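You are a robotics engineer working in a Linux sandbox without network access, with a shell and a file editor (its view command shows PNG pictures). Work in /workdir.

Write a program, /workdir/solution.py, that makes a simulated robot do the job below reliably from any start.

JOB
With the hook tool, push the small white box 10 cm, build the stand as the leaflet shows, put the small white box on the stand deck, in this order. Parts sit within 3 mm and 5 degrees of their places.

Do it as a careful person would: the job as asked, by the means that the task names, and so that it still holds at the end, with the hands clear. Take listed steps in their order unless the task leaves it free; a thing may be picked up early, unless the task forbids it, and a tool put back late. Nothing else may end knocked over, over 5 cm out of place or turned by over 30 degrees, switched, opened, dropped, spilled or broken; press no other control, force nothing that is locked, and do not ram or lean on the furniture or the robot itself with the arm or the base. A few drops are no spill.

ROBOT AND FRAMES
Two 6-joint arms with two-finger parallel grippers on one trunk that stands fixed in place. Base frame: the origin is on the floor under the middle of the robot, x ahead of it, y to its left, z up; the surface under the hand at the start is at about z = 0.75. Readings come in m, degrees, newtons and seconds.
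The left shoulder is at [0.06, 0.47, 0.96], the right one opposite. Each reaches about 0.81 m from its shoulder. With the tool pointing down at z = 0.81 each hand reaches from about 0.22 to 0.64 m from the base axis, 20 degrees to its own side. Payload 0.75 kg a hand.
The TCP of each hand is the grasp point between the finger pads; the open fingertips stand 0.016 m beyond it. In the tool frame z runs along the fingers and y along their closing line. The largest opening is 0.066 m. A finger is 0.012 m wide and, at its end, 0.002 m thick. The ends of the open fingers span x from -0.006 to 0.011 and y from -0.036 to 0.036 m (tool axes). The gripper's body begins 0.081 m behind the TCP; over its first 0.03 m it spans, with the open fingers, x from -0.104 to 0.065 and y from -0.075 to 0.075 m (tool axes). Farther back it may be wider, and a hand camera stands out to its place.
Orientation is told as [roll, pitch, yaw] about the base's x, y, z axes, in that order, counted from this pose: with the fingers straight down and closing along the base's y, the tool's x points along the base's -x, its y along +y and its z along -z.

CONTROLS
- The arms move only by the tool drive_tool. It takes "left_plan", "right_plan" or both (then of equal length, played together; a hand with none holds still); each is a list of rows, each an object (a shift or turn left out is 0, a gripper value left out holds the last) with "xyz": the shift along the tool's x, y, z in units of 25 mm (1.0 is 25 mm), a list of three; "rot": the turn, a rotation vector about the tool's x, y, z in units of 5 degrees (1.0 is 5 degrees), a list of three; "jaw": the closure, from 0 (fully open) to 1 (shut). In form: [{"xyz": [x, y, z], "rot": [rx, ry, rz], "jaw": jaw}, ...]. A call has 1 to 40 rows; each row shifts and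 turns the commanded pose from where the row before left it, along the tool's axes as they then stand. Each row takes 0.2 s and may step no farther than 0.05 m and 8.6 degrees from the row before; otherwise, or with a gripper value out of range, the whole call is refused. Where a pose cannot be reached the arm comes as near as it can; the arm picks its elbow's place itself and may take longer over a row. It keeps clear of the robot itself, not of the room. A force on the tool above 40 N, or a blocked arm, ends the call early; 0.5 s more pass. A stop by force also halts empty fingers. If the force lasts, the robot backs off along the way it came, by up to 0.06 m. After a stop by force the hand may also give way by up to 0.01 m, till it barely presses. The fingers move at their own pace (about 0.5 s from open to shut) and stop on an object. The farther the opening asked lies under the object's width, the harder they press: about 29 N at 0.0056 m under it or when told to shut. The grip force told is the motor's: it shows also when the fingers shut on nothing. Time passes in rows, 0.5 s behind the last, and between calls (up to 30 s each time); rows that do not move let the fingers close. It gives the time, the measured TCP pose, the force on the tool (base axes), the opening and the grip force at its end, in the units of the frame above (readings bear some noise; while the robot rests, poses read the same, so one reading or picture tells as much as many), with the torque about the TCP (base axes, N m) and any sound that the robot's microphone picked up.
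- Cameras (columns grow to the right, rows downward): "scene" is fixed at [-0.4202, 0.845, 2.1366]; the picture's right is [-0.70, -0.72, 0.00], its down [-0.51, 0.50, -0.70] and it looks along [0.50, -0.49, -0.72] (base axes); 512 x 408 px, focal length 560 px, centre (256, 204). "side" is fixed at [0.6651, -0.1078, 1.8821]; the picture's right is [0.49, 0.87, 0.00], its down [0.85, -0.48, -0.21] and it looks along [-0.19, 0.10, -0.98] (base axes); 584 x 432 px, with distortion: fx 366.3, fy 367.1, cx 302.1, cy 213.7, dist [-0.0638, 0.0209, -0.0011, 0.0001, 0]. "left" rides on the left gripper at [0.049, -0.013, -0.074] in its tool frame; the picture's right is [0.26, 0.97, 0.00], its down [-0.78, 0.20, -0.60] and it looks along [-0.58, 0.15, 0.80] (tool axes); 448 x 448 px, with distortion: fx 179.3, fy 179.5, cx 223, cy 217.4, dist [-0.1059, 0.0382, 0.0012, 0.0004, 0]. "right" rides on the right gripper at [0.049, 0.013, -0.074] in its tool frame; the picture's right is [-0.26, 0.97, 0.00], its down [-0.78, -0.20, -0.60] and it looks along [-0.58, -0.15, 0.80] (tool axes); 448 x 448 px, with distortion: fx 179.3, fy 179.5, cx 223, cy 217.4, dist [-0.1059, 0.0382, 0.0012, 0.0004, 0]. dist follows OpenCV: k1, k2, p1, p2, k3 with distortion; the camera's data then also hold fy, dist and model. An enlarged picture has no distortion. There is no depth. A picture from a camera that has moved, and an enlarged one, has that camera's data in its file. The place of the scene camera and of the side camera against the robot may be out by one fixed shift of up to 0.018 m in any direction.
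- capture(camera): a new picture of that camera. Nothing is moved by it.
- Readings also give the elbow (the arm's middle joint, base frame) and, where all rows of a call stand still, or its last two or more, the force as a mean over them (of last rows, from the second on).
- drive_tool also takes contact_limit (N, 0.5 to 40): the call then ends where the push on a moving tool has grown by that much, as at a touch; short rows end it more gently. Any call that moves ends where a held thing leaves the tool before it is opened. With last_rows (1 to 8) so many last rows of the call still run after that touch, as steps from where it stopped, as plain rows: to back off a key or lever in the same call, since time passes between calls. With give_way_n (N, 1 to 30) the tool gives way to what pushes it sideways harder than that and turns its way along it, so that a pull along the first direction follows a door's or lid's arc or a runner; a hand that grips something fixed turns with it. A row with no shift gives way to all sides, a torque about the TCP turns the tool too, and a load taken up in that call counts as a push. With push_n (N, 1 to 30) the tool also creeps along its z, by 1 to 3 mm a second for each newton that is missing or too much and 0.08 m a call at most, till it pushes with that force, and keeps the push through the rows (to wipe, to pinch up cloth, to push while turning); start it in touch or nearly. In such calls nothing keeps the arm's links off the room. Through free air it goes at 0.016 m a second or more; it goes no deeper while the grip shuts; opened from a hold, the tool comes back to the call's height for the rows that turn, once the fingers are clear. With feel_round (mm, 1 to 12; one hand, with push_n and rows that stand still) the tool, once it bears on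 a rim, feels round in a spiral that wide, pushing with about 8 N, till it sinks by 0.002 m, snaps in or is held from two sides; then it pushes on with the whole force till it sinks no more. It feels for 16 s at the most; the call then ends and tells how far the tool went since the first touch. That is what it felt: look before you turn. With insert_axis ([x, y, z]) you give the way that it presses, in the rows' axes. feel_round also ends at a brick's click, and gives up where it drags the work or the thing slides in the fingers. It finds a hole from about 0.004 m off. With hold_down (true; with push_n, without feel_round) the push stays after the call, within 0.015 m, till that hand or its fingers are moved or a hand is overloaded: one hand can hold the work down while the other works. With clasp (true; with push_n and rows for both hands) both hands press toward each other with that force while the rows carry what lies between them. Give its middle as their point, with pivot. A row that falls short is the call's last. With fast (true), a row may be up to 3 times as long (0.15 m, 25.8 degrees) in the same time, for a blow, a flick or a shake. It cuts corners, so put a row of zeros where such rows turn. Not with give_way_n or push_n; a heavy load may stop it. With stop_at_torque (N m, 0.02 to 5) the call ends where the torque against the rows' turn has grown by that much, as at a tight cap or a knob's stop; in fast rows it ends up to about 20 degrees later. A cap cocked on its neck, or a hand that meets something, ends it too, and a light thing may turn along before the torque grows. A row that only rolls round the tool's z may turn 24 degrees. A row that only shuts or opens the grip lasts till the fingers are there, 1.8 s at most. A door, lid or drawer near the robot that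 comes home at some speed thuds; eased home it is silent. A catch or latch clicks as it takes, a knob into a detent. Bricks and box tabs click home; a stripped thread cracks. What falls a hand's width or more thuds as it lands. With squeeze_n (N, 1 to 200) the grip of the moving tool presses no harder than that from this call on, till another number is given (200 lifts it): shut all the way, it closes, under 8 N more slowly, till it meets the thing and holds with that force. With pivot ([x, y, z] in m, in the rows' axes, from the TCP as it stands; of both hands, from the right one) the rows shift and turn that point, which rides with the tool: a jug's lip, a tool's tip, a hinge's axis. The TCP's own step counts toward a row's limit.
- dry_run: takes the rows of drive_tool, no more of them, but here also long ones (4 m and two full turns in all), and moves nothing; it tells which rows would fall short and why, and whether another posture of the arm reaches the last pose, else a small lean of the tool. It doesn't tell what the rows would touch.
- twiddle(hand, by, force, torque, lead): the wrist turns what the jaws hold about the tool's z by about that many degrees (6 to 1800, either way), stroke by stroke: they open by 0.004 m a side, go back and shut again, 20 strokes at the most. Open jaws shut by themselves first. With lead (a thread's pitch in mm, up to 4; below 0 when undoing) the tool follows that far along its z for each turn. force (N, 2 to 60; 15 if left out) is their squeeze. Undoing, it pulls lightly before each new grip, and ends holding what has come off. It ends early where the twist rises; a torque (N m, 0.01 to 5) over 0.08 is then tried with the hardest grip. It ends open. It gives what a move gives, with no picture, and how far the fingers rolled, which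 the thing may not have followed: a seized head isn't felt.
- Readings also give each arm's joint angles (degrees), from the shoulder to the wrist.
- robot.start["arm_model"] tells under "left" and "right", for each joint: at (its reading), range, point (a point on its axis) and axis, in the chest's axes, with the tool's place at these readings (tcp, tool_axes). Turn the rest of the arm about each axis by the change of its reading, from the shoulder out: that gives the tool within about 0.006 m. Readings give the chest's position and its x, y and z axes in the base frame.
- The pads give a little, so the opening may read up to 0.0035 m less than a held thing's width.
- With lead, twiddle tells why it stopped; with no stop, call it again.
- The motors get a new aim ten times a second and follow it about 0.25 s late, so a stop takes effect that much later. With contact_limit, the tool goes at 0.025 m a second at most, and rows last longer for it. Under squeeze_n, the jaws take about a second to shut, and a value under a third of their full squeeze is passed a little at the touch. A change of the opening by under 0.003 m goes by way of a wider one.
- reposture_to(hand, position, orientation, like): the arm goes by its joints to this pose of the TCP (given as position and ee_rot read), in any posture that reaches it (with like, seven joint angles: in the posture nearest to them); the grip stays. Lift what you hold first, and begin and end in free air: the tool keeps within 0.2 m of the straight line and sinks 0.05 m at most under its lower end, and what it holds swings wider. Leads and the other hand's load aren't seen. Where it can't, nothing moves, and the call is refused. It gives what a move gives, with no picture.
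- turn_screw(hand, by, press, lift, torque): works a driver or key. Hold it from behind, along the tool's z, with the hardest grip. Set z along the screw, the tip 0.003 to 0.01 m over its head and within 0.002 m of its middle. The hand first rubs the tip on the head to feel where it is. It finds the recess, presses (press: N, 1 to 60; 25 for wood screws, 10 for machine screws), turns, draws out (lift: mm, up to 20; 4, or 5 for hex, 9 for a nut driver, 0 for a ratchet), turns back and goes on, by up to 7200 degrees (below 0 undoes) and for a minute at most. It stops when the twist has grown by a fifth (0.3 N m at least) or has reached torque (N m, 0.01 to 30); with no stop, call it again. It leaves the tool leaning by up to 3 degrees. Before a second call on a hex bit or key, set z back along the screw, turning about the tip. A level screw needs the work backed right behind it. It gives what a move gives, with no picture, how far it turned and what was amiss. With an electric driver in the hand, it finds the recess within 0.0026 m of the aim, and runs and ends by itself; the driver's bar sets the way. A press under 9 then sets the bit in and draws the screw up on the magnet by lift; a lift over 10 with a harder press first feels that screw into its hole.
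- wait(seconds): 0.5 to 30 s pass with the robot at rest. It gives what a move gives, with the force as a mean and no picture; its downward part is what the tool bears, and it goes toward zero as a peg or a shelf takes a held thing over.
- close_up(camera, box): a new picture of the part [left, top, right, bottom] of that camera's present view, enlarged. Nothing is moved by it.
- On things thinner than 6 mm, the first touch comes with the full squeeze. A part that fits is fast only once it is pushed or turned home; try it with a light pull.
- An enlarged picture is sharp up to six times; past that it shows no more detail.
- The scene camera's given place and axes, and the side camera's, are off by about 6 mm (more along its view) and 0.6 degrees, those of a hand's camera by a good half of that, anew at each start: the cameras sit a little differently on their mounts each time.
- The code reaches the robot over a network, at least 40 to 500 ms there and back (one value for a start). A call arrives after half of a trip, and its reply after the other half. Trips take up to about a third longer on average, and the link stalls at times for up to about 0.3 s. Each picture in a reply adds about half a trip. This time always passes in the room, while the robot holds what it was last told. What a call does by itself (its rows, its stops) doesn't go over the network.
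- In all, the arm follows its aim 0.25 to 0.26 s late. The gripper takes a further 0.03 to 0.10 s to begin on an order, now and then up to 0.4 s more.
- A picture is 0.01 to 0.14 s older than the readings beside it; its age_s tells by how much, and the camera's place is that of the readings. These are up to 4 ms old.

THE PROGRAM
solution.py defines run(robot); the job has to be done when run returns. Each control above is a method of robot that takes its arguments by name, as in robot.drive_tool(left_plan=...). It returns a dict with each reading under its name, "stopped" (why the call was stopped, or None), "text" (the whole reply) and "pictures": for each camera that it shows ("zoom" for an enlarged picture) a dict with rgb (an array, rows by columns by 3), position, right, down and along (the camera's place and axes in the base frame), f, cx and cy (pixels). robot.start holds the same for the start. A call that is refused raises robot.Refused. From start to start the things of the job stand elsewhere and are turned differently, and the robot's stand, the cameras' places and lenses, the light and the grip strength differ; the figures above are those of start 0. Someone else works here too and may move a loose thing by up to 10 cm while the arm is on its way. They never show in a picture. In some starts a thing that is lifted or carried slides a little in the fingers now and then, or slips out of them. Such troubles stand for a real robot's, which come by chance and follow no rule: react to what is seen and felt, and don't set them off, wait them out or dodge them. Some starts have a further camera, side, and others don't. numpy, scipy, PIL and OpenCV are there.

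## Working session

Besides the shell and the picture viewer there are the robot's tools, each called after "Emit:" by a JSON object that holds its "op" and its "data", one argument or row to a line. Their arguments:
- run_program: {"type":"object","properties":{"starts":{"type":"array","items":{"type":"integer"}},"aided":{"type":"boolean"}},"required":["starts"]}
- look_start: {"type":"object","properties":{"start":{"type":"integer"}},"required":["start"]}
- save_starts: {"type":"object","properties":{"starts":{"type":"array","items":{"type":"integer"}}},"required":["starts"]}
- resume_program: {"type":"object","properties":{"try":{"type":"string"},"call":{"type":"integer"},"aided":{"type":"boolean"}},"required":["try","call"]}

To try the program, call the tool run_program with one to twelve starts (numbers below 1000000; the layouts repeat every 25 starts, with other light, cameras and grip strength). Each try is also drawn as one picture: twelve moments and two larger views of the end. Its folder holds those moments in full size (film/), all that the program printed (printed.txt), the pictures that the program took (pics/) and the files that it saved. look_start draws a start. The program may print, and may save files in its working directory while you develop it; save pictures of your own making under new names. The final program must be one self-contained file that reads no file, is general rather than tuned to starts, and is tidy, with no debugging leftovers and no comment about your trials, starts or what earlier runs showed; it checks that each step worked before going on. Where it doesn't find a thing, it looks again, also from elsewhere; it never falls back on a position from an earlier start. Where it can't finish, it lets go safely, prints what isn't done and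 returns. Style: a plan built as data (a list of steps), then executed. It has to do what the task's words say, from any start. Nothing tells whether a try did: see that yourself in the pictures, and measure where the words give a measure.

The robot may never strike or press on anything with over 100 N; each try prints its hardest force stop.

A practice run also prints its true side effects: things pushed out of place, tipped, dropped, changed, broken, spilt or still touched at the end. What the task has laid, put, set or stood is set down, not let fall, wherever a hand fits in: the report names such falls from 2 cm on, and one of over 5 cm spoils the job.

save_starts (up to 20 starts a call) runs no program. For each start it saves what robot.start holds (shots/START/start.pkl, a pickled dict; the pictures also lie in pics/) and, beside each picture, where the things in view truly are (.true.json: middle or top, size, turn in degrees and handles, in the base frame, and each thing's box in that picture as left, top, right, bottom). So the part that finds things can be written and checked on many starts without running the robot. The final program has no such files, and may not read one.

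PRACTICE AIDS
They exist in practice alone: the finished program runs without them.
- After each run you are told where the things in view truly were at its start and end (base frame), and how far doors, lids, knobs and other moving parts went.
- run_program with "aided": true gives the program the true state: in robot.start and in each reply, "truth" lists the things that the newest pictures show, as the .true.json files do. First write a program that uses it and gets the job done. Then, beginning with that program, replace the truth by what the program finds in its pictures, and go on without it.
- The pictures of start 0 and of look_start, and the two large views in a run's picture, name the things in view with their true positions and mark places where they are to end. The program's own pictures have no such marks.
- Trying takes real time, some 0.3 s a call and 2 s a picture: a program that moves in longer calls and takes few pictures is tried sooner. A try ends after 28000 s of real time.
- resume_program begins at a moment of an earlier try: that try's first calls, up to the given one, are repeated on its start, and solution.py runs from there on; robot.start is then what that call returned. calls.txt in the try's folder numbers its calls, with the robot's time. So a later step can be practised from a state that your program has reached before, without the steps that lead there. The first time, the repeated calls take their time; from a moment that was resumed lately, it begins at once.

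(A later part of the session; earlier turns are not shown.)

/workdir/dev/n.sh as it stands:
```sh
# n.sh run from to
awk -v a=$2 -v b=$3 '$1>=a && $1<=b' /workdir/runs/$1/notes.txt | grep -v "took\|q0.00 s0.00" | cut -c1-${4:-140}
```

Emit:
{"op": "run_program", "data": {
  "starts": [138,139,140,141,142,143,144,145,146,150,151,153]
}}

```text
start 138: the program ran to its end; ended at 1377 s after 668 calls; force stops 0; side effects: none; picture: runs/027_start138/film.png
truly, at the start (base frame, m): hook tool middle [0.722, 0.257, 0.771], turned -84.0 degrees; small white box middle [0.73, 0.286, 0.784], turned -72.0 degrees; stand base middle [0.414, -0.014, 0.764], turned -5.0 degrees; stand deck middle [0.506, -0.271, 0.777], turned -134.0 degrees; stand leg middle [0.415, 0.485, 0.794], turned -91.0 degrees; stand leg middle [0.413, 0.381, 0.794], turned -91.0 degrees; stand leg middle [0.305, 0.487, 0.794], turned -91.0 degrees; stand leg middle [0.303, 0.383, 0.794], turned -91.0 degrees; red marker post middle [0.293, -0.249, 0.787], turned -93.0 degrees; green marker post middle [0.363, -0.263, 0.78], turned 42.0 degrees; blue marker post middle [0.275, -0.443, 0.77], turned 51.0 degrees; stand deck top [0.502, -0.268, 0.769], turned -134.0 degrees; leg tray middle [0.359, 0.434, 0.76], turned -91.0 degrees; deck tray middle [0.364, -0.313, 0.758], turned -93.0 degrees; table scale tare button middle [0.444, 0.62, 0.769], slid to -0.0 (shut 0.0, open 0.002); table scale middle [0.53, 0.675, 0.759], turned -90.0 degrees
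truly, at the end (base frame, m): hook tool middle [0.724, 0.257, 0.771], turned -83.0 degrees; small white box middle [0.332, 0.001, 0.875], turned -116.0 degrees; stand base middle [0.329, -0.001, 0.764], turned -25.0 degrees; stand deck middle [0.329, -0.001, 0.849], turned 155.0 degrees; stand leg middle [0.266, -0.013, 0.802], turned 125.0 degrees; stand leg middle [0.298, 0.056, 0.802], turned 155.0 degrees; stand leg middle [0.392, 0.012, 0.802], turned 79.0 degrees; stand leg middle [0.36, -0.057, 0.802], turned 124.0 degrees; red marker post middle [0.374, -0.078, 0.874], turned 2.0 degrees; green marker post middle [0.241, -0.015, 0.868], turned 164.0 degrees; blue marker post middle [0.284, 0.076, 0.862], turned -124.0 degrees; stand deck top [0.331, 0.002, 0.841], turned 155.0 degrees; leg tray middle [0.359, 0.434, 0.76], turned -91.0 degrees; deck tray middle [0.364, -0.313, 0.758], turned -93.0 degrees; table scale tare button middle [0.444, 0.62, 0.769], slid to -0.0 (shut 0.0, open 0.002); table scale middle [0.53, 0.675, 0.759], turned -90.0 degrees
truly, parts that move: table scale tare button slides from 0 (shut) to 2 (open) mm: -0 at the start, -0 to -0 on the way, -0 at the end; test lamp switch turns from -7 (shut) to 7 (open) degrees: 7 at the start, 7 to 7 on the way, 7 at the end
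191 pushed 110.0
668 Done.
668 calls 668 pics 164 clock 1377.4 cpu 328

start 139: the program ran to its end; ended at 1501 s after 691 calls; force stops 0; side effects: none; picture: runs/027_start139/film.png
truly, at the start (base frame, m): hook tool middle [0.695, 0.256, 0.771], turned -79.0 degrees; small white box middle [0.754, 0.388, 0.784], turned -69.0 degrees; stand base middle [0.404, -0.093, 0.764], turned 33.0 degrees; stand deck middle [0.456, -0.304, 0.782], turned 143.0 degrees; stand leg middle [0.426, 0.473, 0.794], turned -84.0 degrees; stand leg middle [0.437, 0.369, 0.794], turned -84.0 degrees; stand leg middle [0.316, 0.462, 0.794], turned -84.0 degrees; stand leg middle [0.327, 0.358, 0.794], turned -84.0 degrees; red marker post middle [0.318, -0.26, 0.787], turned -96.0 degrees; green marker post middle [0.21, -0.074, 0.776], turned 40.0 degrees; blue marker post middle [0.236, -0.358, 0.77], turned -46.0 degrees; stand deck top [0.459, -0.301, 0.774], turned 143.0 degrees; deck tray middle [0.386, -0.328, 0.758], turned -96.0 degrees; leg tray middle [0.377, 0.416, 0.76], turned -84.0 degrees; box stand leaflet middle [0.699, -0.246, 0.883], turned -97.0 degrees
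truly, at the end (base frame, m): hook tool middle [0.677, 0.256, 0.771], turned -79.0 degrees; small white box middle [0.33, -0.012, 0.875], turned 173.0 degrees; stand base middle [0.328, -0.014, 0.764], turned -7.0 degrees; stand deck middle [0.328, -0.015, 0.849], turned 173.0 degrees; stand leg middle [0.375, -0.058, 0.802], turned 104.0 degrees; stand leg middle [0.281, 0.029, 0.802], turned 165.0 degrees; stand leg middle [0.272, -0.046, 0.802], turned 57.0 degrees; stand leg middle [0.384, 0.017, 0.802], turned 13.0 degrees; red marker post middle [0.396, -0.073, 0.874], turned 63.0 degrees; green marker post middle [0.249, -0.056, 0.868], turned -27.0 degrees; blue marker post middle [0.261, 0.043, 0.862], turned -114.0 degrees; stand deck top [0.329, -0.011, 0.841], turned 173.0 degrees; leg tray middle [0.377, 0.416, 0.76], turned -84.0 degrees; deck tray middle [0.386, -0.327, 0.758], turned -96.0 degrees; table scale tare button middle [0.444, 0.62, 0.769], slid to -0.0 (shut 0.0, open 0.002); table scale middle [0.53, 0.675, 0.759], turned -90.0 degrees
truly, parts that move: table scale tare button slides from 0 (shut) to 2 (open) mm: -0 at the start, -0 to -0 on the way, -0 at the end
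175 pushed 107.4
691 Done.
691 calls 691 pics 162 clock 1501.3 cpu 335

start 140: the program ran to its end; ended at 1498 s after 742 calls; force stops 0; side effects: none; picture: runs/027_start140/film.png
truly, at the start (base frame, m): hook tool middle [0.711, 0.318, 0.771], turned -75.0 degrees; small white box middle [0.761, 0.348, 0.784], turned -96.0 degrees; stand base middle [0.438, 0.177, 0.764], turned -8.0 degrees; stand deck middle [0.469, -0.206, 0.78], turned -148.0 degrees; stand leg middle [0.435, 0.479, 0.794], turned -98.0 degrees; stand leg middle [0.42, 0.376, 0.794], turned -98.0 degrees; stand leg middle [0.326, 0.494, 0.794], turned -98.0 degrees; stand leg middle [0.311, 0.392, 0.794], turned -98.0 degrees; red marker post middle [0.289, -0.268, 0.787], turned -80.0 degrees; green marker post middle [0.369, -0.029, 0.776], turned 82.0 degrees; blue marker post middle [0.236, -0.063, 0.77], turned -149.0 degrees; stand deck top [0.466, -0.202, 0.772], turned -148.0 degrees; leg tray middle [0.373, 0.435, 0.76], turned -98.0 degrees; deck tray middle [0.374, -0.313, 0.758], turned -80.0 degrees; table scale tare button middle [0.444, 0.67, 0.769], slid to -0.0 (shut 0.0, open 0.002); box stand leaflet middle [0.73, -0.207, 0.883], turned -83.0 degrees
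truly, at the end (base frame, m): hook tool middle [0.711, 0.319, 0.771], turned -75.0 degrees; small white box middle [0.3, 0.017, 0.875], turned -58.0 degrees; stand base middle [0.301, 0.015, 0.764], turned 32.0 degrees; stand deck middle [0.302, 0.014, 0.849], turned -148.0 degrees; stand leg middle [0.276, -0.045, 0.802], turned -174.0 degrees; stand leg middle [0.237, 0.02, 0.802], turned -111.0 degrees; stand leg middle [0.325, 0.074, 0.802], turned -52.0 degrees; stand leg middle [0.365, 0.01, 0.802], turned -81.0 degrees; red marker post middle [0.391, 0.011, 0.874], turned -172.0 degrees; green marker post middle [0.265, -0.067, 0.868], turned 68.0 degrees; blue marker post middle [0.212, 0.018, 0.862], turned 106.0 degrees; stand deck top [0.3, 0.018, 0.841], turned -148.0 degrees; leg tray middle [0.373, 0.435, 0.76], turned -98.0 degrees; deck tray middle [0.374, -0.314, 0.758], turned -80.0 degrees; table scale tare button middle [0.444, 0.67, 0.769], slid to -0.0 (shut 0.0, open 0.002)
truly, parts that move: table scale tare button slides from 0 (shut) to 2 (open) mm: -0 at the start, -0 to -0 on the way, -0 at the end; test lamp switch turns from -7 (shut) to 7 (open) degrees: 7 at the start, 7 to 7 on the way, 7 at the end
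199 pushed 108.1
289   STOP 289 stopped in row 1 (left hand): the held thing left the tool; the commanded pose is now the measured one
290 Trying to draw the base within reach: the left arm was stopped (stopped in row 1 (left hand): the held thing left the tool; the commanded pose is now the measured one).
742 Done.
742 calls 742 pics 170 clock 1498.4 cpu 347

start 141: the program ran to its end; ended at 1443 s after 705 calls; force stops 0; side effects: none; picture: runs/027_start141/film.png
truly, at the start (base frame, m): hook tool middle [0.699, 0.343, 0.771], turned -79.0 degrees; small white box middle [0.442, 0.222, 0.784], turned 135.0 degrees; stand base middle [0.393, 0.061, 0.764], turned -16.0 degrees; stand deck middle [0.42, -0.199, 0.782], turned -85.0 degrees; stand leg middle [0.431, 0.528, 0.794], turned -99.0 degrees; stand leg middle [0.415, 0.425, 0.794], turned -99.0 degrees; stand leg middle [0.322, 0.544, 0.794], turned -99.0 degrees; stand leg middle [0.306, 0.441, 0.794], turned -99.0 degrees; red marker post middle [0.304, -0.186, 0.787], turned -85.0 degrees; green marker post middle [0.373, -0.425, 0.776], turned 82.0 degrees; blue marker post middle [0.223, -0.39, 0.77], turned 16.0 degrees; stand deck top [0.416, -0.2, 0.774], turned -85.0 degrees; deck tray middle [0.384, -0.24, 0.758], turned -85.0 degrees; leg tray middle [0.369, 0.484, 0.76], turned -99.0 degrees; table scale tare button middle [0.444, 0.67, 0.769], slid to -0.0 (shut 0.0, open 0.002); box stand leaflet middle [0.707, -0.22, 0.883], turned -90.0 degrees
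truly, at the end (base frame, m): hook tool middle [0.681, 0.36, 0.771], turned -78.0 degrees; small white box middle [0.334, 0.019, 0.875], turned 167.0 degrees; stand base middle [0.332, 0.016, 0.764], turned -13.0 degrees; stand deck middle [0.332, 0.016, 0.849], turned 167.0 degrees; stand leg middle [0.273, -0.009, 0.802], turned 117.0 degrees; stand leg middle [0.391, 0.042, 0.802], turned 158.0 degrees; stand leg middle [0.29, 0.065, 0.802], turned 96.0 degrees; stand leg middle [0.374, -0.032, 0.802], turned 98.0 degrees; red marker post middle [0.394, -0.049, 0.874], turned 12.0 degrees; green marker post middle [0.249, -0.016, 0.868], turned -138.0 degrees; blue marker post middle [0.271, 0.081, 0.862], turned -32.0 degrees; stand deck top [0.333, 0.02, 0.841], turned 167.0 degrees; leg tray middle [0.369, 0.484, 0.76], turned -98.0 degrees; table scale tare button middle [0.444, 0.67, 0.769], slid to -0.0 (shut 0.0, open 0.002); deck tray middle [0.384, -0.24, 0.758], turned -85.0 degrees; table scale middle [0.53, 0.725, 0.759], turned -90.0 degrees
truly, parts that move: table scale tare button slides from 0 (shut) to 2 (open) mm: -0 at the start, -0 to -0 on the way, -0 at the end; test lamp switch turns from -7 (shut) to 7 (open) degrees: 7 at the start, 7 to 7 on the way, 7 at the end; tracker power switch turns from -7 (shut) to 7 (open) degrees: -7 at the start, -7 to -7 on the way, -7 at the end
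207   STOP 207 stopped in row 8 (left hand): the held thing left the tool; the commanded pose is now the measured one
208 Trying to push the box with the hook: the left arm was stopped (stopped in row 8 (left hand): the held thing left the tool; the commanded pose is now the measured one).
268 pushed 107.8
705 Done.
705 calls 705 pics 176 clock 1442.8 cpu 367

start 142: the program ran to its end; ended at 1267 s after 660 calls; force stops 2, the hardest at 40 N; side effects: none; picture: runs/027_start142/film.png
truly, at the start (base frame, m): hook tool middle [0.701, 0.354, 0.771], turned -90.0 degrees; small white box middle [0.732, 0.417, 0.784], turned -88.0 degrees; stand base middle [0.494, 0.192, 0.764], turned 97.0 degrees; stand deck middle [0.524, -0.243, 0.78], turned -4.0 degrees; stand leg middle [0.489, 0.528, 0.794], turned -87.0 degrees; stand leg middle [0.494, 0.424, 0.794], turned -87.0 degrees; stand leg middle [0.379, 0.523, 0.794], turned -87.0 degrees; stand leg middle [0.384, 0.419, 0.794], turned -87.0 degrees; red marker post middle [0.333, -0.247, 0.787], turned -73.0 degrees; green marker post middle [0.403, -0.325, 0.78], turned -55.0 degrees; blue marker post middle [0.379, -0.276, 0.774], turned 55.0 degrees; stand deck top [0.522, -0.247, 0.772], turned -4.0 degrees; leg tray middle [0.436, 0.474, 0.76], turned -87.0 degrees; deck tray middle [0.422, -0.282, 0.758], turned -73.0 degrees; box stand leaflet middle [0.745, -0.195, 0.883], turned -93.0 degrees
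truly, at the end (base frame, m): hook tool middle [0.647, 0.188, 0.771], turned 163.0 degrees; small white box middle [0.348, 0.014, 0.875], turned -83.0 degrees; stand base middle [0.344, 0.013, 0.764], turned 96.0 degrees; stand deck middle [0.343, 0.013, 0.849], turned 96.0 degrees; stand leg middle [0.3, 0.061, 0.802], turned -156.0 degrees; stand leg middle [0.312, -0.042, 0.802], turned -157.0 degrees; stand leg middle [0.376, 0.069, 0.802], turned 128.0 degrees; stand leg middle [0.387, -0.034, 0.802], turned 97.0 degrees; red marker post middle [0.302, -0.066, 0.874], turned 23.0 degrees; green marker post middle [0.286, 0.081, 0.868], turned 100.0 degrees; blue marker post middle [0.385, 0.092, 0.862], turned -34.0 degrees; stand deck top [0.347, 0.013, 0.841], turned 96.0 degrees; leg tray middle [0.436, 0.474, 0.76], turned -87.0 degrees; deck tray middle [0.422, -0.282, 0.758], turned -73.0 degrees; table scale tare button middle [0.494, 0.67, 0.769], slid to -0.0 (shut 0.0, open 0.002)
truly, parts that move: table scale tare button slides from 0 (shut) to 2 (open) mm: -0 at the start, -0 to -0 on the way, -0 at the end; test lamp switch turns from -7 (shut) to 7 (open) degrees: 7 at the start, 7 to 7 on the way, 7 at the end
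176 pushed 108.9
185   STOP 185 stopped in row 4 (left hand): the force on the tool passed its limit at 40 N (the readings are from after the stop); the commanded pose is now the measured one
187   STOP 187 stopped in row 6 (left hand): the force on the tool passed its limit at 40 N (the readings are from after the stop); the commanded pose is now the measured one
645 Trying to put the hook back: no hand can reach the hook.
646 Trying to put the hook back: no hand can reach the hook.
651 Trying to put the hook back: no hand can reach the hook.
652 Trying to put the hook back: no hand can reach the hook.
657 Trying to put the hook back: no hand can reach the hook.
658 Trying to put the hook back: no hand can reach the hook.
660 Not done: put the hook back
660 calls 660 pics 155 clock 1266.8 cpu 278

start 143: the program ran to its end; ended at 1979 s after 1029 calls; force stops 0; side effects: none; picture: runs/027_start143/film.png
truly, at the start (base frame, m): hook tool middle [0.671, 0.284, 0.771], turned -84.0 degrees; small white box middle [0.684, 0.392, 0.784], turned -126.0 degrees; stand base middle [0.407, 0.044, 0.764], turned 120.0 degrees; stand deck middle [0.462, -0.328, 0.782], turned 107.0 degrees; stand leg middle [0.424, 0.48, 0.794], turned -97.0 degrees; stand leg middle [0.411, 0.377, 0.794], turned -97.0 degrees; stand leg middle [0.315, 0.494, 0.794], turned -97.0 degrees; stand leg middle [0.301, 0.391, 0.794], turned -97.0 degrees; red marker post middle [0.296, -0.283, 0.787], turned -90.0 degrees; green marker post middle [0.384, -0.15, 0.776], turned -149.0 degrees; blue marker post middle [0.301, -0.424, 0.774], turned -112.0 degrees; stand deck top [0.465, -0.327, 0.774], turned 107.0 degrees; leg tray middle [0.363, 0.435, 0.76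], turned -97.0 degrees; deck tray middle [0.372, -0.343, 0.758], turned -90.0 degrees; box stand leaflet middle [0.709, -0.233, 0.883], turned -91.0 degrees
truly, at the end (base frame, m): hook tool middle [0.673, 0.284, 0.771], turned -84.0 degrees; small white box middle [0.326, 0.008, 0.875], turned -40.0 degrees; stand base middle [0.322, 0.008, 0.764], turned 140.0 degrees; stand deck middle [0.322, 0.007, 0.849], turned 140.0 degrees; stand leg middle [0.258, 0.012, 0.802], turned 132.0 degrees; stand leg middle [0.307, 0.07, 0.802], turned 162.0 degrees; stand leg middle [0.387, 0.004, 0.802], turned 88.0 degrees; stand leg middle [0.338, -0.055, 0.802], turned -40.0 degrees; red marker post middle [0.347, -0.079, 0.874], turned 5.0 degrees; green marker post middle [0.233, 0.016, 0.868], turned -147.0 degrees; blue marker post middle [0.297, 0.093, 0.862], turned 58.0 degrees; stand deck top [0.325, 0.01, 0.841], turned 140.0 degrees; leg tray middle [0.363, 0.435, 0.76], turned -97.0 degrees; deck tray middle [0.372, -0.343, 0.758], turned -90.0 degrees; table scale tare button middle [0.444, 0.62, 0.769], slid to -0.0 (shut 0.0, open 0.002); table scale middle [0.53, 0.675, 0.759], turned -90.0 degrees
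truly, parts that move: table scale tare button slides from 0 (shut) to 2 (open) mm: -0 at the start, -0 to -0 on the way, -0 at the end; test lamp switch turns from -7 (shut) to 7 (open) degrees: 7 at the start, 7 to 7 on the way, 7 at the end
199 pushed 105.1
652 Trying to put the deck on the legs: the deck doesn't go on.
1029 Done.
1029 calls 1029 pics 221 clock 1978.9 cpu 398

start 144: the program ran to its end; ended at 1400 s after 660 calls; force stops 0; side effects: none; picture: runs/027_start144/film.png
truly, at the start (base frame, m): hook tool middle [0.708, 0.252, 0.771], turned -82.0 degrees; small white box middle [0.712, 0.293, 0.784], turned -78.0 degrees; stand base middle [0.434, 0.046, 0.764], turned 100.0 degrees; stand deck middle [0.437, -0.413, 0.782], turned 59.0 degrees; stand leg middle [0.44, 0.461, 0.794], turned -87.0 degrees; stand leg middle [0.444, 0.357, 0.794], turned -87.0 degrees; stand leg middle [0.329, 0.456, 0.794], turned -87.0 degrees; stand leg middle [0.334, 0.352, 0.794], turned -87.0 degrees; red marker post middle [0.296, -0.293, 0.787], turned -96.0 degrees; green marker post middle [0.299, -0.132, 0.776], turned -179.0 degrees; blue marker post middle [0.336, -0.18, 0.77], turned 123.0 degrees; stand deck top [0.44, -0.414, 0.773], turned 59.0 degrees; deck tray middle [0.364, -0.361, 0.758], turned -96.0 degrees; leg tray middle [0.387, 0.406, 0.76], turned -87.0 degrees; box stand leaflet middle [0.732, -0.241, 0.883], turned -89.0 degrees
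truly, at the end (base frame, m): hook tool middle [0.707, 0.252, 0.771], turned -82.0 degrees; small white box middle [0.349, -0.017, 0.875], turned -114.0 degrees; stand base middle [0.344, -0.015, 0.764], turned 67.0 degrees; stand deck middle [0.343, -0.015, 0.849], turned 67.0 degrees; stand leg middle [0.329, 0.048, 0.802], turned 175.0 degrees; stand leg middle [0.288, -0.047, 0.802], turned 166.0 degrees; stand leg middle [0.358, -0.077, 0.802], turned 100.0 degrees; stand leg middle [0.399, 0.018, 0.802], turned 135.0 degrees; red marker post middle [0.268, -0.063, 0.874], turned -149.0 degrees; green marker post middle [0.327, 0.073, 0.868], turned 145.0 degrees; blue marker post middle [0.418, 0.033, 0.862], turned 24.0 degrees; stand deck top [0.347, -0.017, 0.841], turned 67.0 degrees; leg tray middle [0.386, 0.406, 0.76], turned -87.0 degrees; deck tray middle [0.365, -0.361, 0.758], turned -96.0 degrees; table scale tare button middle [0.444, 0.62, 0.769], slid to -0.0 (shut 0.0, open 0.002); table scale middle [0.53, 0.675, 0.759], turned -90.0 degrees
truly, parts that move: table scale tare button slides from 0 (shut) to 2 (open) mm: -0 at the start, -0 to -0 on the way, -0 at the end; test lamp switch turns from -7 (shut) to 7 (open) degrees: 7 at the start, 7 to 7 on the way, 7 at the end
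171 pushed 106.6
660 Done.
660 calls 660 pics 158 clock 1399.6 cpu 295

start 145: the program ran to its end; ended at 1411 s after 673 calls; force stops 0; side effects: none; picture: runs/027_start145/film.png
truly, at the start (base frame, m): hook tool middle [0.751, 0.241, 0.771], turned -83.0 degrees; small white box middle [0.745, 0.339, 0.784], turned -74.0 degrees; stand base middle [0.506, 0.026, 0.764], turned -5.0 degrees; stand deck middle [0.475, -0.464, 0.779], turned 94.0 degrees; stand leg middle [0.479, 0.405, 0.794], turned -97.0 degrees; stand leg middle [0.467, 0.301, 0.794], turned -97.0 degrees; stand leg middle [0.37, 0.417, 0.794], turned -97.0 degrees; stand leg middle [0.358, 0.314, 0.794], turned -97.0 degrees; red marker post middle [0.339, -0.308, 0.787], turned -88.0 degrees; green marker post middle [0.361, -0.207, 0.776], turned -30.0 degrees; blue marker post middle [0.27, -0.517, 0.77], turned 106.0 degrees; stand deck top [0.479, -0.463, 0.771], turned 94.0 degrees; leg tray middle [0.419, 0.359, 0.76], turned -97.0 degrees; deck tray middle [0.417, -0.364, 0.758], turned -88.0 degrees
truly, at the end (base frame, m): hook tool middle [0.749, 0.241, 0.771], turned -83.0 degrees; small white box middle [0.337, -0.002, 0.875], turned -67.0 degrees; stand base middle [0.338, -0.005, 0.764], turned 23.0 degrees; stand deck middle [0.338, -0.005, 0.849], turned -157.0 degrees; stand leg middle [0.401, -0.02, 0.802], turned 12.0 degrees; stand leg middle [0.275, 0.01, 0.802], turned -148.0 degrees; stand leg middle [0.305, -0.06, 0.802], turned 105.0 degrees; stand leg middle [0.371, 0.05, 0.802], turned 152.0 degrees; red marker post middle [0.426, -0.022, 0.874], turned 176.0 degrees; green marker post middle [0.29, -0.08, 0.868], turned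 -66.0 degrees; blue marker post middle [0.251, 0.012, 0.862], turned 54.0 degrees; stand deck top [0.337, -0.001, 0.841], turned -157.0 degrees; leg tray middle [0.419, 0.359, 0.76], turned -97.0 degrees; deck tray middle [0.417, -0.365, 0.758], turned -87.0 degrees; table scale tare button middle [0.494, 0.57, 0.769], slid to -0.0 (shut 0.0, open 0.002); table scale middle [0.58, 0.625, 0.759], turned -90.0 degrees
truly, parts that move: table scale tare button slides from 0 (shut) to 2 (open) mm: -0 at the start, -0 to -0 on the way, -0 at the end; test lamp switch turns from -7 (shut) to 7 (open) degrees: 7 at the start, 7 to 7 on the way, 7 at the end
182 pushed 106.9
673 Done.
673 calls 673 pics 158 clock 1411.4 cpu 324

start 146: the program ran to its end; ended at 1210 s after 624 calls; force stops 0; side effects: none; picture: runs/027_start146/film.png
truly, at the start (base frame, m): hook tool middle [0.692, 0.278, 0.771], turned -78.0 degrees; small white box middle [0.715, 0.405, 0.784], turned -85.0 degrees; stand base middle [0.407, 0.092, 0.764], turned 96.0 degrees; stand deck middle [0.54, -0.175, 0.773], turned -82.0 degrees; stand leg middle [0.428, 0.441, 0.794], turned -92.0 degrees; stand leg middle [0.425, 0.338, 0.794], turned -92.0 degrees; stand leg middle [0.318, 0.444, 0.794], turned -92.0 degrees; stand leg middle [0.315, 0.34, 0.794], turned -92.0 degrees; red marker post middle [0.295, -0.284, 0.787], turned -90.0 degrees; green marker post middle [0.354, -0.155, 0.776], turned -45.0 degrees; blue marker post middle [0.354, -0.304, 0.774], turned 30.0 degrees; stand deck top [0.536, -0.176, 0.765], turned -82.0 degrees; leg tray middle [0.371, 0.391, 0.76], turned -92.0 degrees; deck tray middle [0.37, -0.344, 0.758], turned -90.0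 degrees; table scale tare button middle [0.444, 0.62, 0.769], slid to -0.0 (shut 0.0, open 0.002)
truly, at the end (base frame, m): hook tool middle [0.693, 0.277, 0.771], turned -78.0 degrees; small white box middle [0.339, 0.012, 0.875], turned 8.0 degrees; stand base middle [0.343, 0.013, 0.764], turned 98.0 degrees; stand deck middle [0.343, 0.013, 0.849], turned -81.0 degrees; stand leg middle [0.298, 0.059, 0.802], turned 157.0 degrees; stand leg middle [0.313, -0.044, 0.802], turned 68.0 degrees; stand leg middle [0.373, 0.07, 0.802], turned 113.0 degrees; stand leg middle [0.388, -0.033, 0.802], turned 141.0 degrees; red marker post middle [0.381, 0.094, 0.874], turned 54.0 degrees; green marker post middle [0.403, -0.053, 0.868], turned -157.0 degrees; blue marker post middle [0.304, -0.067, 0.862], turned -52.0 degrees; stand deck top [0.339, 0.013, 0.841], turned -81.0 degrees; leg tray middle [0.371, 0.391, 0.76], turned -92.0 degrees; deck tray middle [0.37, -0.345, 0.758], turned -90.0 degrees; table scale tare button middle [0.444, 0.62, 0.769], slid to -0.0 (shut 0.0, open 0.002); table scale middle [0.53, 0.675, 0.759], turned -90.0 degrees
truly, parts that move: table scale tare button slides from 0 (shut) to 2 (open) mm: -0 at the start, -0 to -0 on the way, -0 at the end; test lamp switch turns from -7 (shut) to 7 (open) degrees: 7 at the start, 7 to 7 on the way, 7 at the end
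177 pushed 106.4
624 Done.
624 calls 624 pics 147 clock 1210.0 cpu 259

start 150: the program ran to its end; ended at 1489 s after 686 calls; force stops 1, the hardest at 40 N; side effects: none; picture: runs/027_start150/film.png
truly, at the start (base frame, m): hook tool middle [0.719, 0.26, 0.771], turned -87.0 degrees; small white box middle [0.5, 0.175, 0.784], turned -61.0 degrees; stand base middle [0.453, -0.016, 0.764], turned 16.0 degrees; stand deck middle [0.548, -0.272, 0.778], turned 27.0 degrees; stand leg middle [0.468, 0.423, 0.794], turned -85.0 degrees; stand leg middle [0.476, 0.319, 0.794], turned -85.0 degrees; stand leg middle [0.358, 0.414, 0.794], turned -85.0 degrees; stand leg middle [0.366, 0.311, 0.794], turned -85.0 degrees; red marker post middle [0.347, -0.297, 0.787], turned -91.0 degrees; green marker post middle [0.41, -0.167, 0.776], turned -47.0 degrees; blue marker post middle [0.378, -0.51, 0.77], turned -25.0 degrees; stand deck top [0.549, -0.276, 0.77], turned 27.0 degrees; leg tray middle [0.417, 0.367, 0.76], turned -85.0 degrees; table scale tare button middle [0.494, 0.57, 0.769], slid to -0.0 (shut 0.0, open 0.002); deck tray middle [0.421, -0.358, 0.758], turned -91.0 degrees
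truly, at the end (base frame, m): hook tool middle [0.718, 0.259, 0.771], turned -87.0 degrees; small white box middle [0.363, -0.003, 0.875], turned 23.0 degrees; stand base middle [0.359, 0.001, 0.764], turned 24.0 degrees; stand deck middle [0.36, 0.001, 0.849], turned 24.0 degrees; stand leg middle [0.296, 0.014, 0.802], turned 164.0 degrees; stand leg middle [0.391, 0.057, 0.802], turned -118.0 degrees; stand leg middle [0.327, -0.055, 0.802], turned 103.0 degrees; stand leg middle [0.422, -0.013, 0.802], turned 133.0 degrees; red marker post middle [0.272, 0.016, 0.874], turned 68.0 degrees; green marker post middle [0.407, 0.077, 0.868], turned -95.0 degrees; blue marker post middle [0.448, -0.015, 0.862], turned 149.0 degrees; stand deck top [0.361, -0.003, 0.841], turned 24.0 degrees; leg tray middle [0.416, 0.366, 0.76], turned -85.0 degrees; deck tray middle [0.421, -0.358, 0.758], turned -91.0 degrees; table scale tare button middle [0.494, 0.57, 0.769], slid to -0.0 (shut 0.0, open 0.002); table scale middle [0.58, 0.625, 0.759], turned -90.0 degrees
truly, parts that move: table scale tare button slides from 0 (shut) to 2 (open) mm: -0 at the start, -0 to -0 on the way, -0 at the end; test lamp switch turns from -7 (shut) to 7 (open) degrees: 7 at the start, 7 to 7 on the way, 7 at the end
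173   STOP 173 stopped in row 4 (right hand): the force on the tool passed its limit at 40 N (the readings are from after the stop); the commanded pose is now the measured one
198 pushed 107.2
686 Done.
686 calls 686 pics 161 clock 1488.8 cpu 298

start 151: the program ran to its end; ended at 1348 s after 615 calls; force stops 0; side effects: none; picture: runs/027_start151/film.png
truly, at the start (base frame, m): hook tool middle [0.721, 0.298, 0.771], turned -82.0 degrees; small white box middle [0.453, 0.19, 0.784], turned 93.0 degrees; stand base middle [0.483, -0.102, 0.764], turned -169.0 degrees; stand deck middle [0.446, -0.384, 0.782], turned 10.0 degrees; stand leg middle [0.459, 0.444, 0.794], turned -113.0 degrees; stand leg middle [0.418, 0.348, 0.794], turned -113.0 degrees; stand leg middle [0.358, 0.487, 0.794], turned -113.0 degrees; stand leg middle [0.317, 0.392, 0.794], turned -113.0 degrees; red marker post middle [0.284, -0.284, 0.787], turned -96.0 degrees; green marker post middle [0.216, -0.098, 0.776], turned 77.0 degrees; blue marker post middle [0.284, -0.173, 0.77], turned -171.0 degrees; stand deck top [0.446, -0.388, 0.774], turned 10.0 degrees; leg tray middle [0.388, 0.418, 0.76], turned -113.0 degrees; deck tray middle [0.353, -0.351, 0.758], turned -96.0 degrees
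truly, at the end (base frame, m): hook tool middle [0.721, 0.298, 0.771], turned -82.0 degrees; small white box middle [0.343, -0.017, 0.875], turned -85.0 degrees; stand base middle [0.342, -0.02, 0.764], turned -175.0 degrees; stand deck middle [0.342, -0.02, 0.849], turned -175.0 degrees; stand leg middle [0.294, -0.063, 0.802], turned 87.0 degrees; stand leg middle [0.397, -0.053, 0.802], turned 87.0 degrees; stand leg middle [0.39, 0.022, 0.802], turned 41.0 degrees; stand leg middle [0.287, 0.013, 0.802], turned -33.0 degrees; red marker post middle [0.42, -0.063, 0.874], turned 165.0 degrees; green marker post middle [0.273, -0.077, 0.868], turned 23.0 degrees; blue marker post middle [0.264, 0.023, 0.862], turned 60.0 degrees; stand deck top [0.341, -0.016, 0.841], turned -175.0 degrees; leg tray middle [0.388, 0.418, 0.76], turned -113.0 degrees; deck tray middle [0.353, -0.351, 0.758], turned -96.0 degrees; table scale tare button middle [0.444, 0.62, 0.769], slid to -0.0 (shut 0.0, open 0.002); table scale middle [0.53, 0.675, 0.759], turned -90.0 degrees
truly, parts that move: table scale tare button slides from 0 (shut) to 2 (open) mm: -0 at the start, -0 to -0 on the way, -0 at the end; test lamp switch turns from -7 (shut) to 7 (open) degrees: 7 at the start, 7 to 7 on the way, 7 at the end
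174 pushed 103.9
615 Done.
615 calls 615 pics 149 clock 1348.0 cpu 280

start 153: the program ran to its end; ended at 1473 s after 688 calls; force stops 0; side effects: none; picture: runs/027_start153/film.png
truly, at the start (base frame, m): hook tool middle [0.828, 0.223, 0.771], turned -80.0 degrees; small white box middle [0.554, 0.174, 0.784], turned 46.0 degrees; stand base middle [0.497, -0.034, 0.764], turned 61.0 degrees; stand deck middle [0.577, -0.356, 0.78], turned 129.0 degrees; stand leg middle [0.53, 0.477, 0.794], turned -79.0 degrees; stand leg middle [0.549, 0.375, 0.794], turned -79.0 degrees; stand leg middle [0.422, 0.456, 0.794], turned -79.0 degrees; stand leg middle [0.441, 0.354, 0.794], turned -79.0 degrees; red marker post middle [0.381, -0.267, 0.787], turned -86.0 degrees; green marker post middle [0.414, -0.173, 0.776], turned 179.0 degrees; blue marker post middle [0.45, -0.489, 0.77], turned -102.0 degrees; stand deck top [0.579, -0.354, 0.771], turned 129.0 degrees; deck tray middle [0.461, -0.322, 0.758], turned -86.0 degrees; table scale tare button middle [0.544, 0.62, 0.769], slid to -0.0 (shut 0.0, open 0.002); table scale middle [0.63, 0.675, 0.759], turned -90.0 degrees
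truly, at the end (base frame, m): hook tool middle [0.789, 0.223, 0.771], turned -80.0 degrees; small white box middle [0.393, -0.011, 0.875], turned 114.0 degrees; stand base middle [0.392, -0.014, 0.764], turned 25.0 degrees; stand deck middle [0.392, -0.014, 0.849], turned -155.0 degrees; stand leg middle [0.423, 0.043, 0.802], turned -130.0 degrees; stand leg middle [0.328, -0.001, 0.802], turned -144.0 degrees; stand leg middle [0.455, -0.026, 0.802], turned 119.0 degrees; stand leg middle [0.36, -0.07, 0.802], turned 94.0 degrees; red marker post middle [0.48, -0.028, 0.874], turned 163.0 degrees; green marker post middle [0.346, -0.09, 0.868], turned -127.0 degrees; blue marker post middle [0.304, 0.001, 0.862], turned 40.0 degrees; stand deck top [0.39, -0.01, 0.841], turned -155.0 degrees; leg tray middle [0.485, 0.415, 0.76], turned -79.0 degrees; deck tray middle [0.461, -0.322, 0.758], turned -86.0 degrees; table scale tare button middle [0.544, 0.62, 0.769], slid to -0.0 (shut 0.0, open 0.002)
truly, parts that move: table scale tare button slides from 0 (shut) to 2 (open) mm: -0 at the start, -0 to -0 on the way, -0 at the end; test lamp switch turns from -7 (shut) to 7 (open) degrees: 7 at the start, 7 to 7 on the way, 7 at the end
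245 pushed 105.2
688 Done.
688 calls 688 pics 168 clock 1473.2 cpu 315
```

View /workdir/runs/027_start142/film.png

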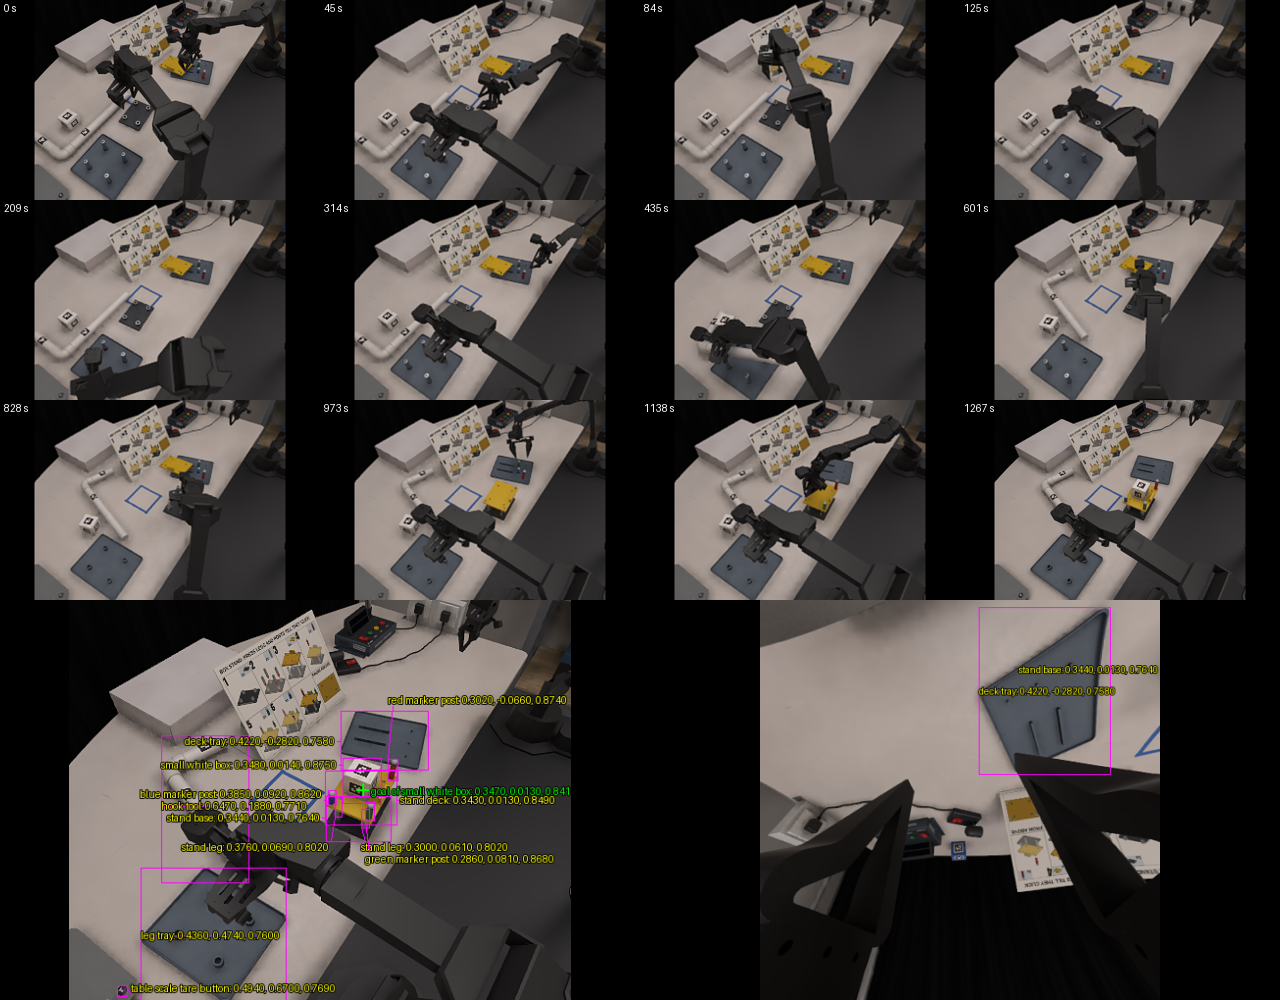

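```bash
cd /workdir; bash dev/n.sh 027_start142 130 230; bash dev/n.sh 027_start142 635 660; cat dev/st.py; cat src/55_things.py | sed -n 1,75p
```

```text
132 p40 sight r green post q0.92 s0.85 ok at [402.0 -326.2 751.7] [0.6 2.0 0.1] d[-0.4 2.3 2.3] 
135 p41 seek blue post at [320.0 -240.0]: 2
138 p42 sight r blue post q0.94 s0.83 ok at [378.8 -277.0 752.5] [0.5 2.2 0.2] d[-0.2 1.0 1.6] 
138 == push the box with the hook (352 s)
143 p43 sight l box q0.70 s1.00 ok at [735.7 412.3 749.0] [-0.3 -0.1 1.7] d[-0.3 0.1 -0.3] 
146 p44 sight l hook q0.90 s0.96 ok at [620.0 557.6 776.9] [-1.6 1.0 -90.0] d[-0.5 0.2 0.7] 
146 take hook l46 leeway 15
150 p45 sight l hook q0.96 s0.40 ok at [620.8 557.5 772.5] [-1.0 0.0 -90.1] d[0.8 -0.1 -4.4] 
154 settle 1 nudges, miss [0.0 0.2 0.0 -0.2 0.1 -0.1]
157 p46 hold l hook q0.82 w39.4 [0.1 -0.2 -1.0 1.3 0.2 -0.6] 
160 p47 hold l hook q0.77 w39.4 [1.3 0.2 1.1 1.3 4.8 -1.1] 
161 p48 sight l box q0.78 s0.96 ok at [734.3 412.2 746.9] [-0.5 0.1 1.6] d[-1.4 -0.2 -2.1] 
167 settle 2 nudges, miss [-0.5 -0.9 -1.1 0.2 -0.2 -0.0]
169 p49 sight l box q0.34 s0.26 NO at [650.8 381.9 747.3] [-0.4 0.0 -7.1] d[3.7 -4.3 0.1] 
170 p50 sight l box q0.81 s0.32 ok at [652.2 382.7 748.3] [-0.3 0.2 16.6] d[5.0 -3.4 1.0] 
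176 p51 sight l box q0.83 s0.81 ok at [631.2 377.7 750.1] [-0.3 0.0 16.2] d[-2.0 0.6 1.8] 
176 pushed 108.9
176 == lay the hook down (447 s)
179 p52 hold l hook q0.82 w39.4 [-0.5 -0.0 0.7 0.5 -0.0 -0.5] 
182 settle 1 nudges, miss [-1.1 -0.2 -1.1 -0.0 -0.3 0.3]
183 release hook at [869.6 201.9 778.1] [-1.1 0.9 162.5] w39.4
185   STOP 185 stopped in row 4 (left hand): the force on the tool passed its limit at 40 N (the readings are from after the stop); the comm
187   STOP 187 stopped in row 6 (left hand): the force on the tool passed its limit at 40 N (the readings are from after the stop); the comm
193 p53 sight l hook q0.88 s0.94 ok at [872.8 200.8 771.9] [-0.0 0.7 162.4] d[3.3 -1.2 -6.2] 
193 == draw the base within reach (478 s)
196 p54 sight l base q0.89 s1.00 ok at [495.3 189.9 750.0] [0.0 0.0 96.4] d[-0.1 -0.1 -0.0] 
196 take base l87 leeway 27
200 p55 sight l base q0.85 s0.87 ok at [494.9 190.3 749.8] [0.1 0.0 96.3] d[-0.4 0.5 -0.2] 
208 settle 3 nudges, miss [0.8 -0.1 0.6 -0.0 0.2 0.0]
213 release base at [343.1 13.6 750.6] [-0.6 -1.0 97.5] w21.5
219 p56 sight l base q0.89 s1.00 ok at [343.5 12.6 750.1] [-0.3 -0.3 95.9] d[0.4 -1.0 -0.5] 
219 == press leg 1 into the base (526 s)
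222 p57 sight l leg q0.86 s0.82 ok at [386.9 416.2 755.3] [-2.5 0.7 -0.0] d[-0.5 -2.7 0.1] 
222 take leg l0 leeway 26
226 p58 sight l leg q0.81 s0.85 ok at [389.2 416.1 755.9] [-1.9 -1.6 0.6] d[2.3 -0.1 0.6] 
635 settle 1 nudges, miss [-1.1 -0.4 0.4 -0.2 0.0 0.2]
636 release box at [347.7 12.2 840.3] [-0.2 0.1 5.6] w61.6
641 p147 sight l deck q0.96 s0.24 ok at [343.0 11.9 832.5] [0.1 -0.1 95.7] d[0.3 -0.6 1.2] 
642 p148 sight l box q0.87 s1.00 ok at [347.8 13.1 840.0] [0.2 -0.3 6.2] d[-0.1 1.7 -1.5] 
642 sits box True dz 0.8 xy 1.5
642 == put the hook back (1228 s)
645 p149 sight l hook q0.88 s1.00 ok at [872.6 201.2 773.5] [-0.1 0.6 162.4] d[-0.2 0.5 1.6] 
645 Trying to put the hook back: no hand can reach the hook.
646 p150 sight l hook q0.89 s1.00 ok at [872.3 201.3 772.7] [-0.1 0.5 162.5] d[-0.3 0.1 -0.8] 
646 Trying to put the hook back: no hand can reach the hook.
651 p151 sight l hook q0.89 s0.93 ok at [873.0 200.4 771.3] [0.3 0.5 162.4] d[0.6 -0.9 -1.4] 
651 Trying to put the hook back: no hand can reach the hook.
652 p152 sight l hook q0.88 s0.93 ok at [872.9 200.5 770.6] [0.3 0.5 162.4] d[-0.1 0.0 -0.7] 
652 Trying to put the hook back: no hand can reach the hook.
657 p153 sight l hook q0.89 s0.93 ok at [873.1 200.0 771.3] [0.3 0.6 162.4] d[0.2 -0.5 0.7] 
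657 Trying to put the hook back: no hand can reach the hook.
658 p154 sight l hook q0.88 s0.93 ok at [872.6 200.2 770.9] [0.3 0.5 162.4] d[-0.5 0.2 -0.4] 
658 Trying to put the hook back: no hand can reach the hook.
660 == let go (1267 s)
660 Not done: put the hook back
660 calls 660 pics 155 clock 1266.8 cpu 278
from fake import *
def restore(run,n):
    r=Run(run); s=r.L['states'][n]; b=make(0)
    for t,(l,sp,h) in zip(b.things,s['things']): t.local,t.support,t.home=l,None if sp is None else b.things[sp],h
    b.link.readings.update(r.calls[n-1]['r']); b.link.readings.update(r.calls[n-2]['r']); b.push_origin=s['origin']
    for a,(o,m,nm,aim,lean,hold,load,g) in zip(b.arms,s['arms']):
        a.offsets,a.mount,a.aim,a.hold=o,m,a.reading,hold
        if load: a.load=b.things[load]; a.grip=(list(a.load.grips)+list(a.load.knobs))[g]
    return b


# ---------------------------------------------------------------- things and how they are gripped

RESTING = (0.01, 0.01, 0.0005, 0.003, 0.003, 0.1)
LARGE = (0.01, 0.01, 0.002, 0.015, 0.015, 0.1)
STANDING = (0.01, 0.01, 0.003, 0.04, 0.04, 0.1)
LOOSE = (0.015, 0.015, 0.015, 0.08, 0.08, 0.1)
FALLEN = (0.012, 0.012, 0.005, 0.15, 0.15, 0.12)
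ROUND = 24
PAD = np.array([0.003, 0, 0.008])


@dataclass(eq=False)
class Grip:
    """The tool's pose in a thing's frame, the opening on the way there and when holding, and a sideways entry."""
    tool: np.ndarray
    opening: float
    width: float
    cost: float = 0.0
    entry: float = 0.0


def pinch(point, axes, *more):
    return Grip(pose(point - axes @ PAD, axes), *more)


def rod_grips(height, width, *others):
    """Steep grips suit a standing rod; flat ones, with the fingertips and also at other heights, suit a lying one."""
    steep = [pinch(height * Z, attitude(0, tilt * DEG), 0.036, width, abs(tilt - 24) / 100)
             for tilt in (25, 10, -10, 40)]
    return steep + [pinch(at * Z - 0.0035 * axes[:, 2], axes, 0.028, width, 0.8 + 20 * abs(at - height))
                    for at in (height, *others) for tilt in (55, -55, 90, -90) for axes in [attitude(0, tilt * DEG)]]


def knob_grips(knobs, height, width):
    """Grips on round knobs, by which a thing can be drawn over the table."""
    return [pinch(np.r_[at, height], attitude(yaw * DEG, tilt * DEG), width + 0.024, width, tilt / 200)
            for at in knobs for yaw in range(0, 360, 20) for tilt in (10, 25, 40)]


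def edge_grip(tilt, depth, cost):
    """A grip on the box, which is wider than the fingertips open but fits in farther up the fingers.

    They cross the upright edges of its front face a depth below the top; the more aslant, the less they squeeze it out.
    """
    side = np.sign(tilt)
    axes = attitude((1 - side) * 90 * DEG, tilt * DEG)
    crossing = axes @ (0.0025 + 0.0123 * side, 0, -0.004)
    return Grip(pose((BOX_SIDE / 2, 0, BOX_SIDE - depth) - crossing, axes), WIDEST, 0.058, cost, -0.024 * side)


BOX_GRIPS = [edge_grip(-30, 0.032, 0), edge_grip(-40, 0.028, 0.1), edge_grip(-20, 0.032, 0.3),
             edge_grip(25, 0.026, 0.9), edge_grip(-10, 0.032, 1.2)]
DECK_GRIPS = [pinch(HANDLE - 0.011 * Z, attitude(yaw * DEG, tilt * DEG, roll * DEG), 0.032, 0.009,
                    abs(tilt) / 200 + abs(roll) / 40)
              for yaw in (0, 180) for tilt in (-30, -15, 0, 15, 30) for roll in (-7, 0, 7)]
HOOK_GRIPS = [pinch(0.155 * X - (0.007 - abs(roll) * 0.00023) * axes[:, 2], axes, 0.06 - abs(roll) * 0.00034, 0.038,
                    abs(roll) / 120 + abs(tilt) / 200)
              for yaw in (0, 180) for tilt in (-25, -12, 0, 12, 25) for roll in (-24, -12, 0, 12, 24)
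              for axes in [attitude(yaw * DEG, tilt * DEG, roll * DEG)]]
HOOK_KNOBS = [pinch(0.05 * Y, attitude(90 * DEG, tilt * DEG), 0.064, 0.045, tilt / 200) for tilt in (18, 30, 42)]


@dataclass(eq=False)
class Thing:
    """A thing: where the search for it begins, its symmetry, how it may rest and, once seen, where it is."""
    name: str
    shape: list
    near: tuple
    fold: int
    doubt: tuple = RESTING
    grips: list = ()
    lift: float = 0.0
    squeeze: float = 200
```

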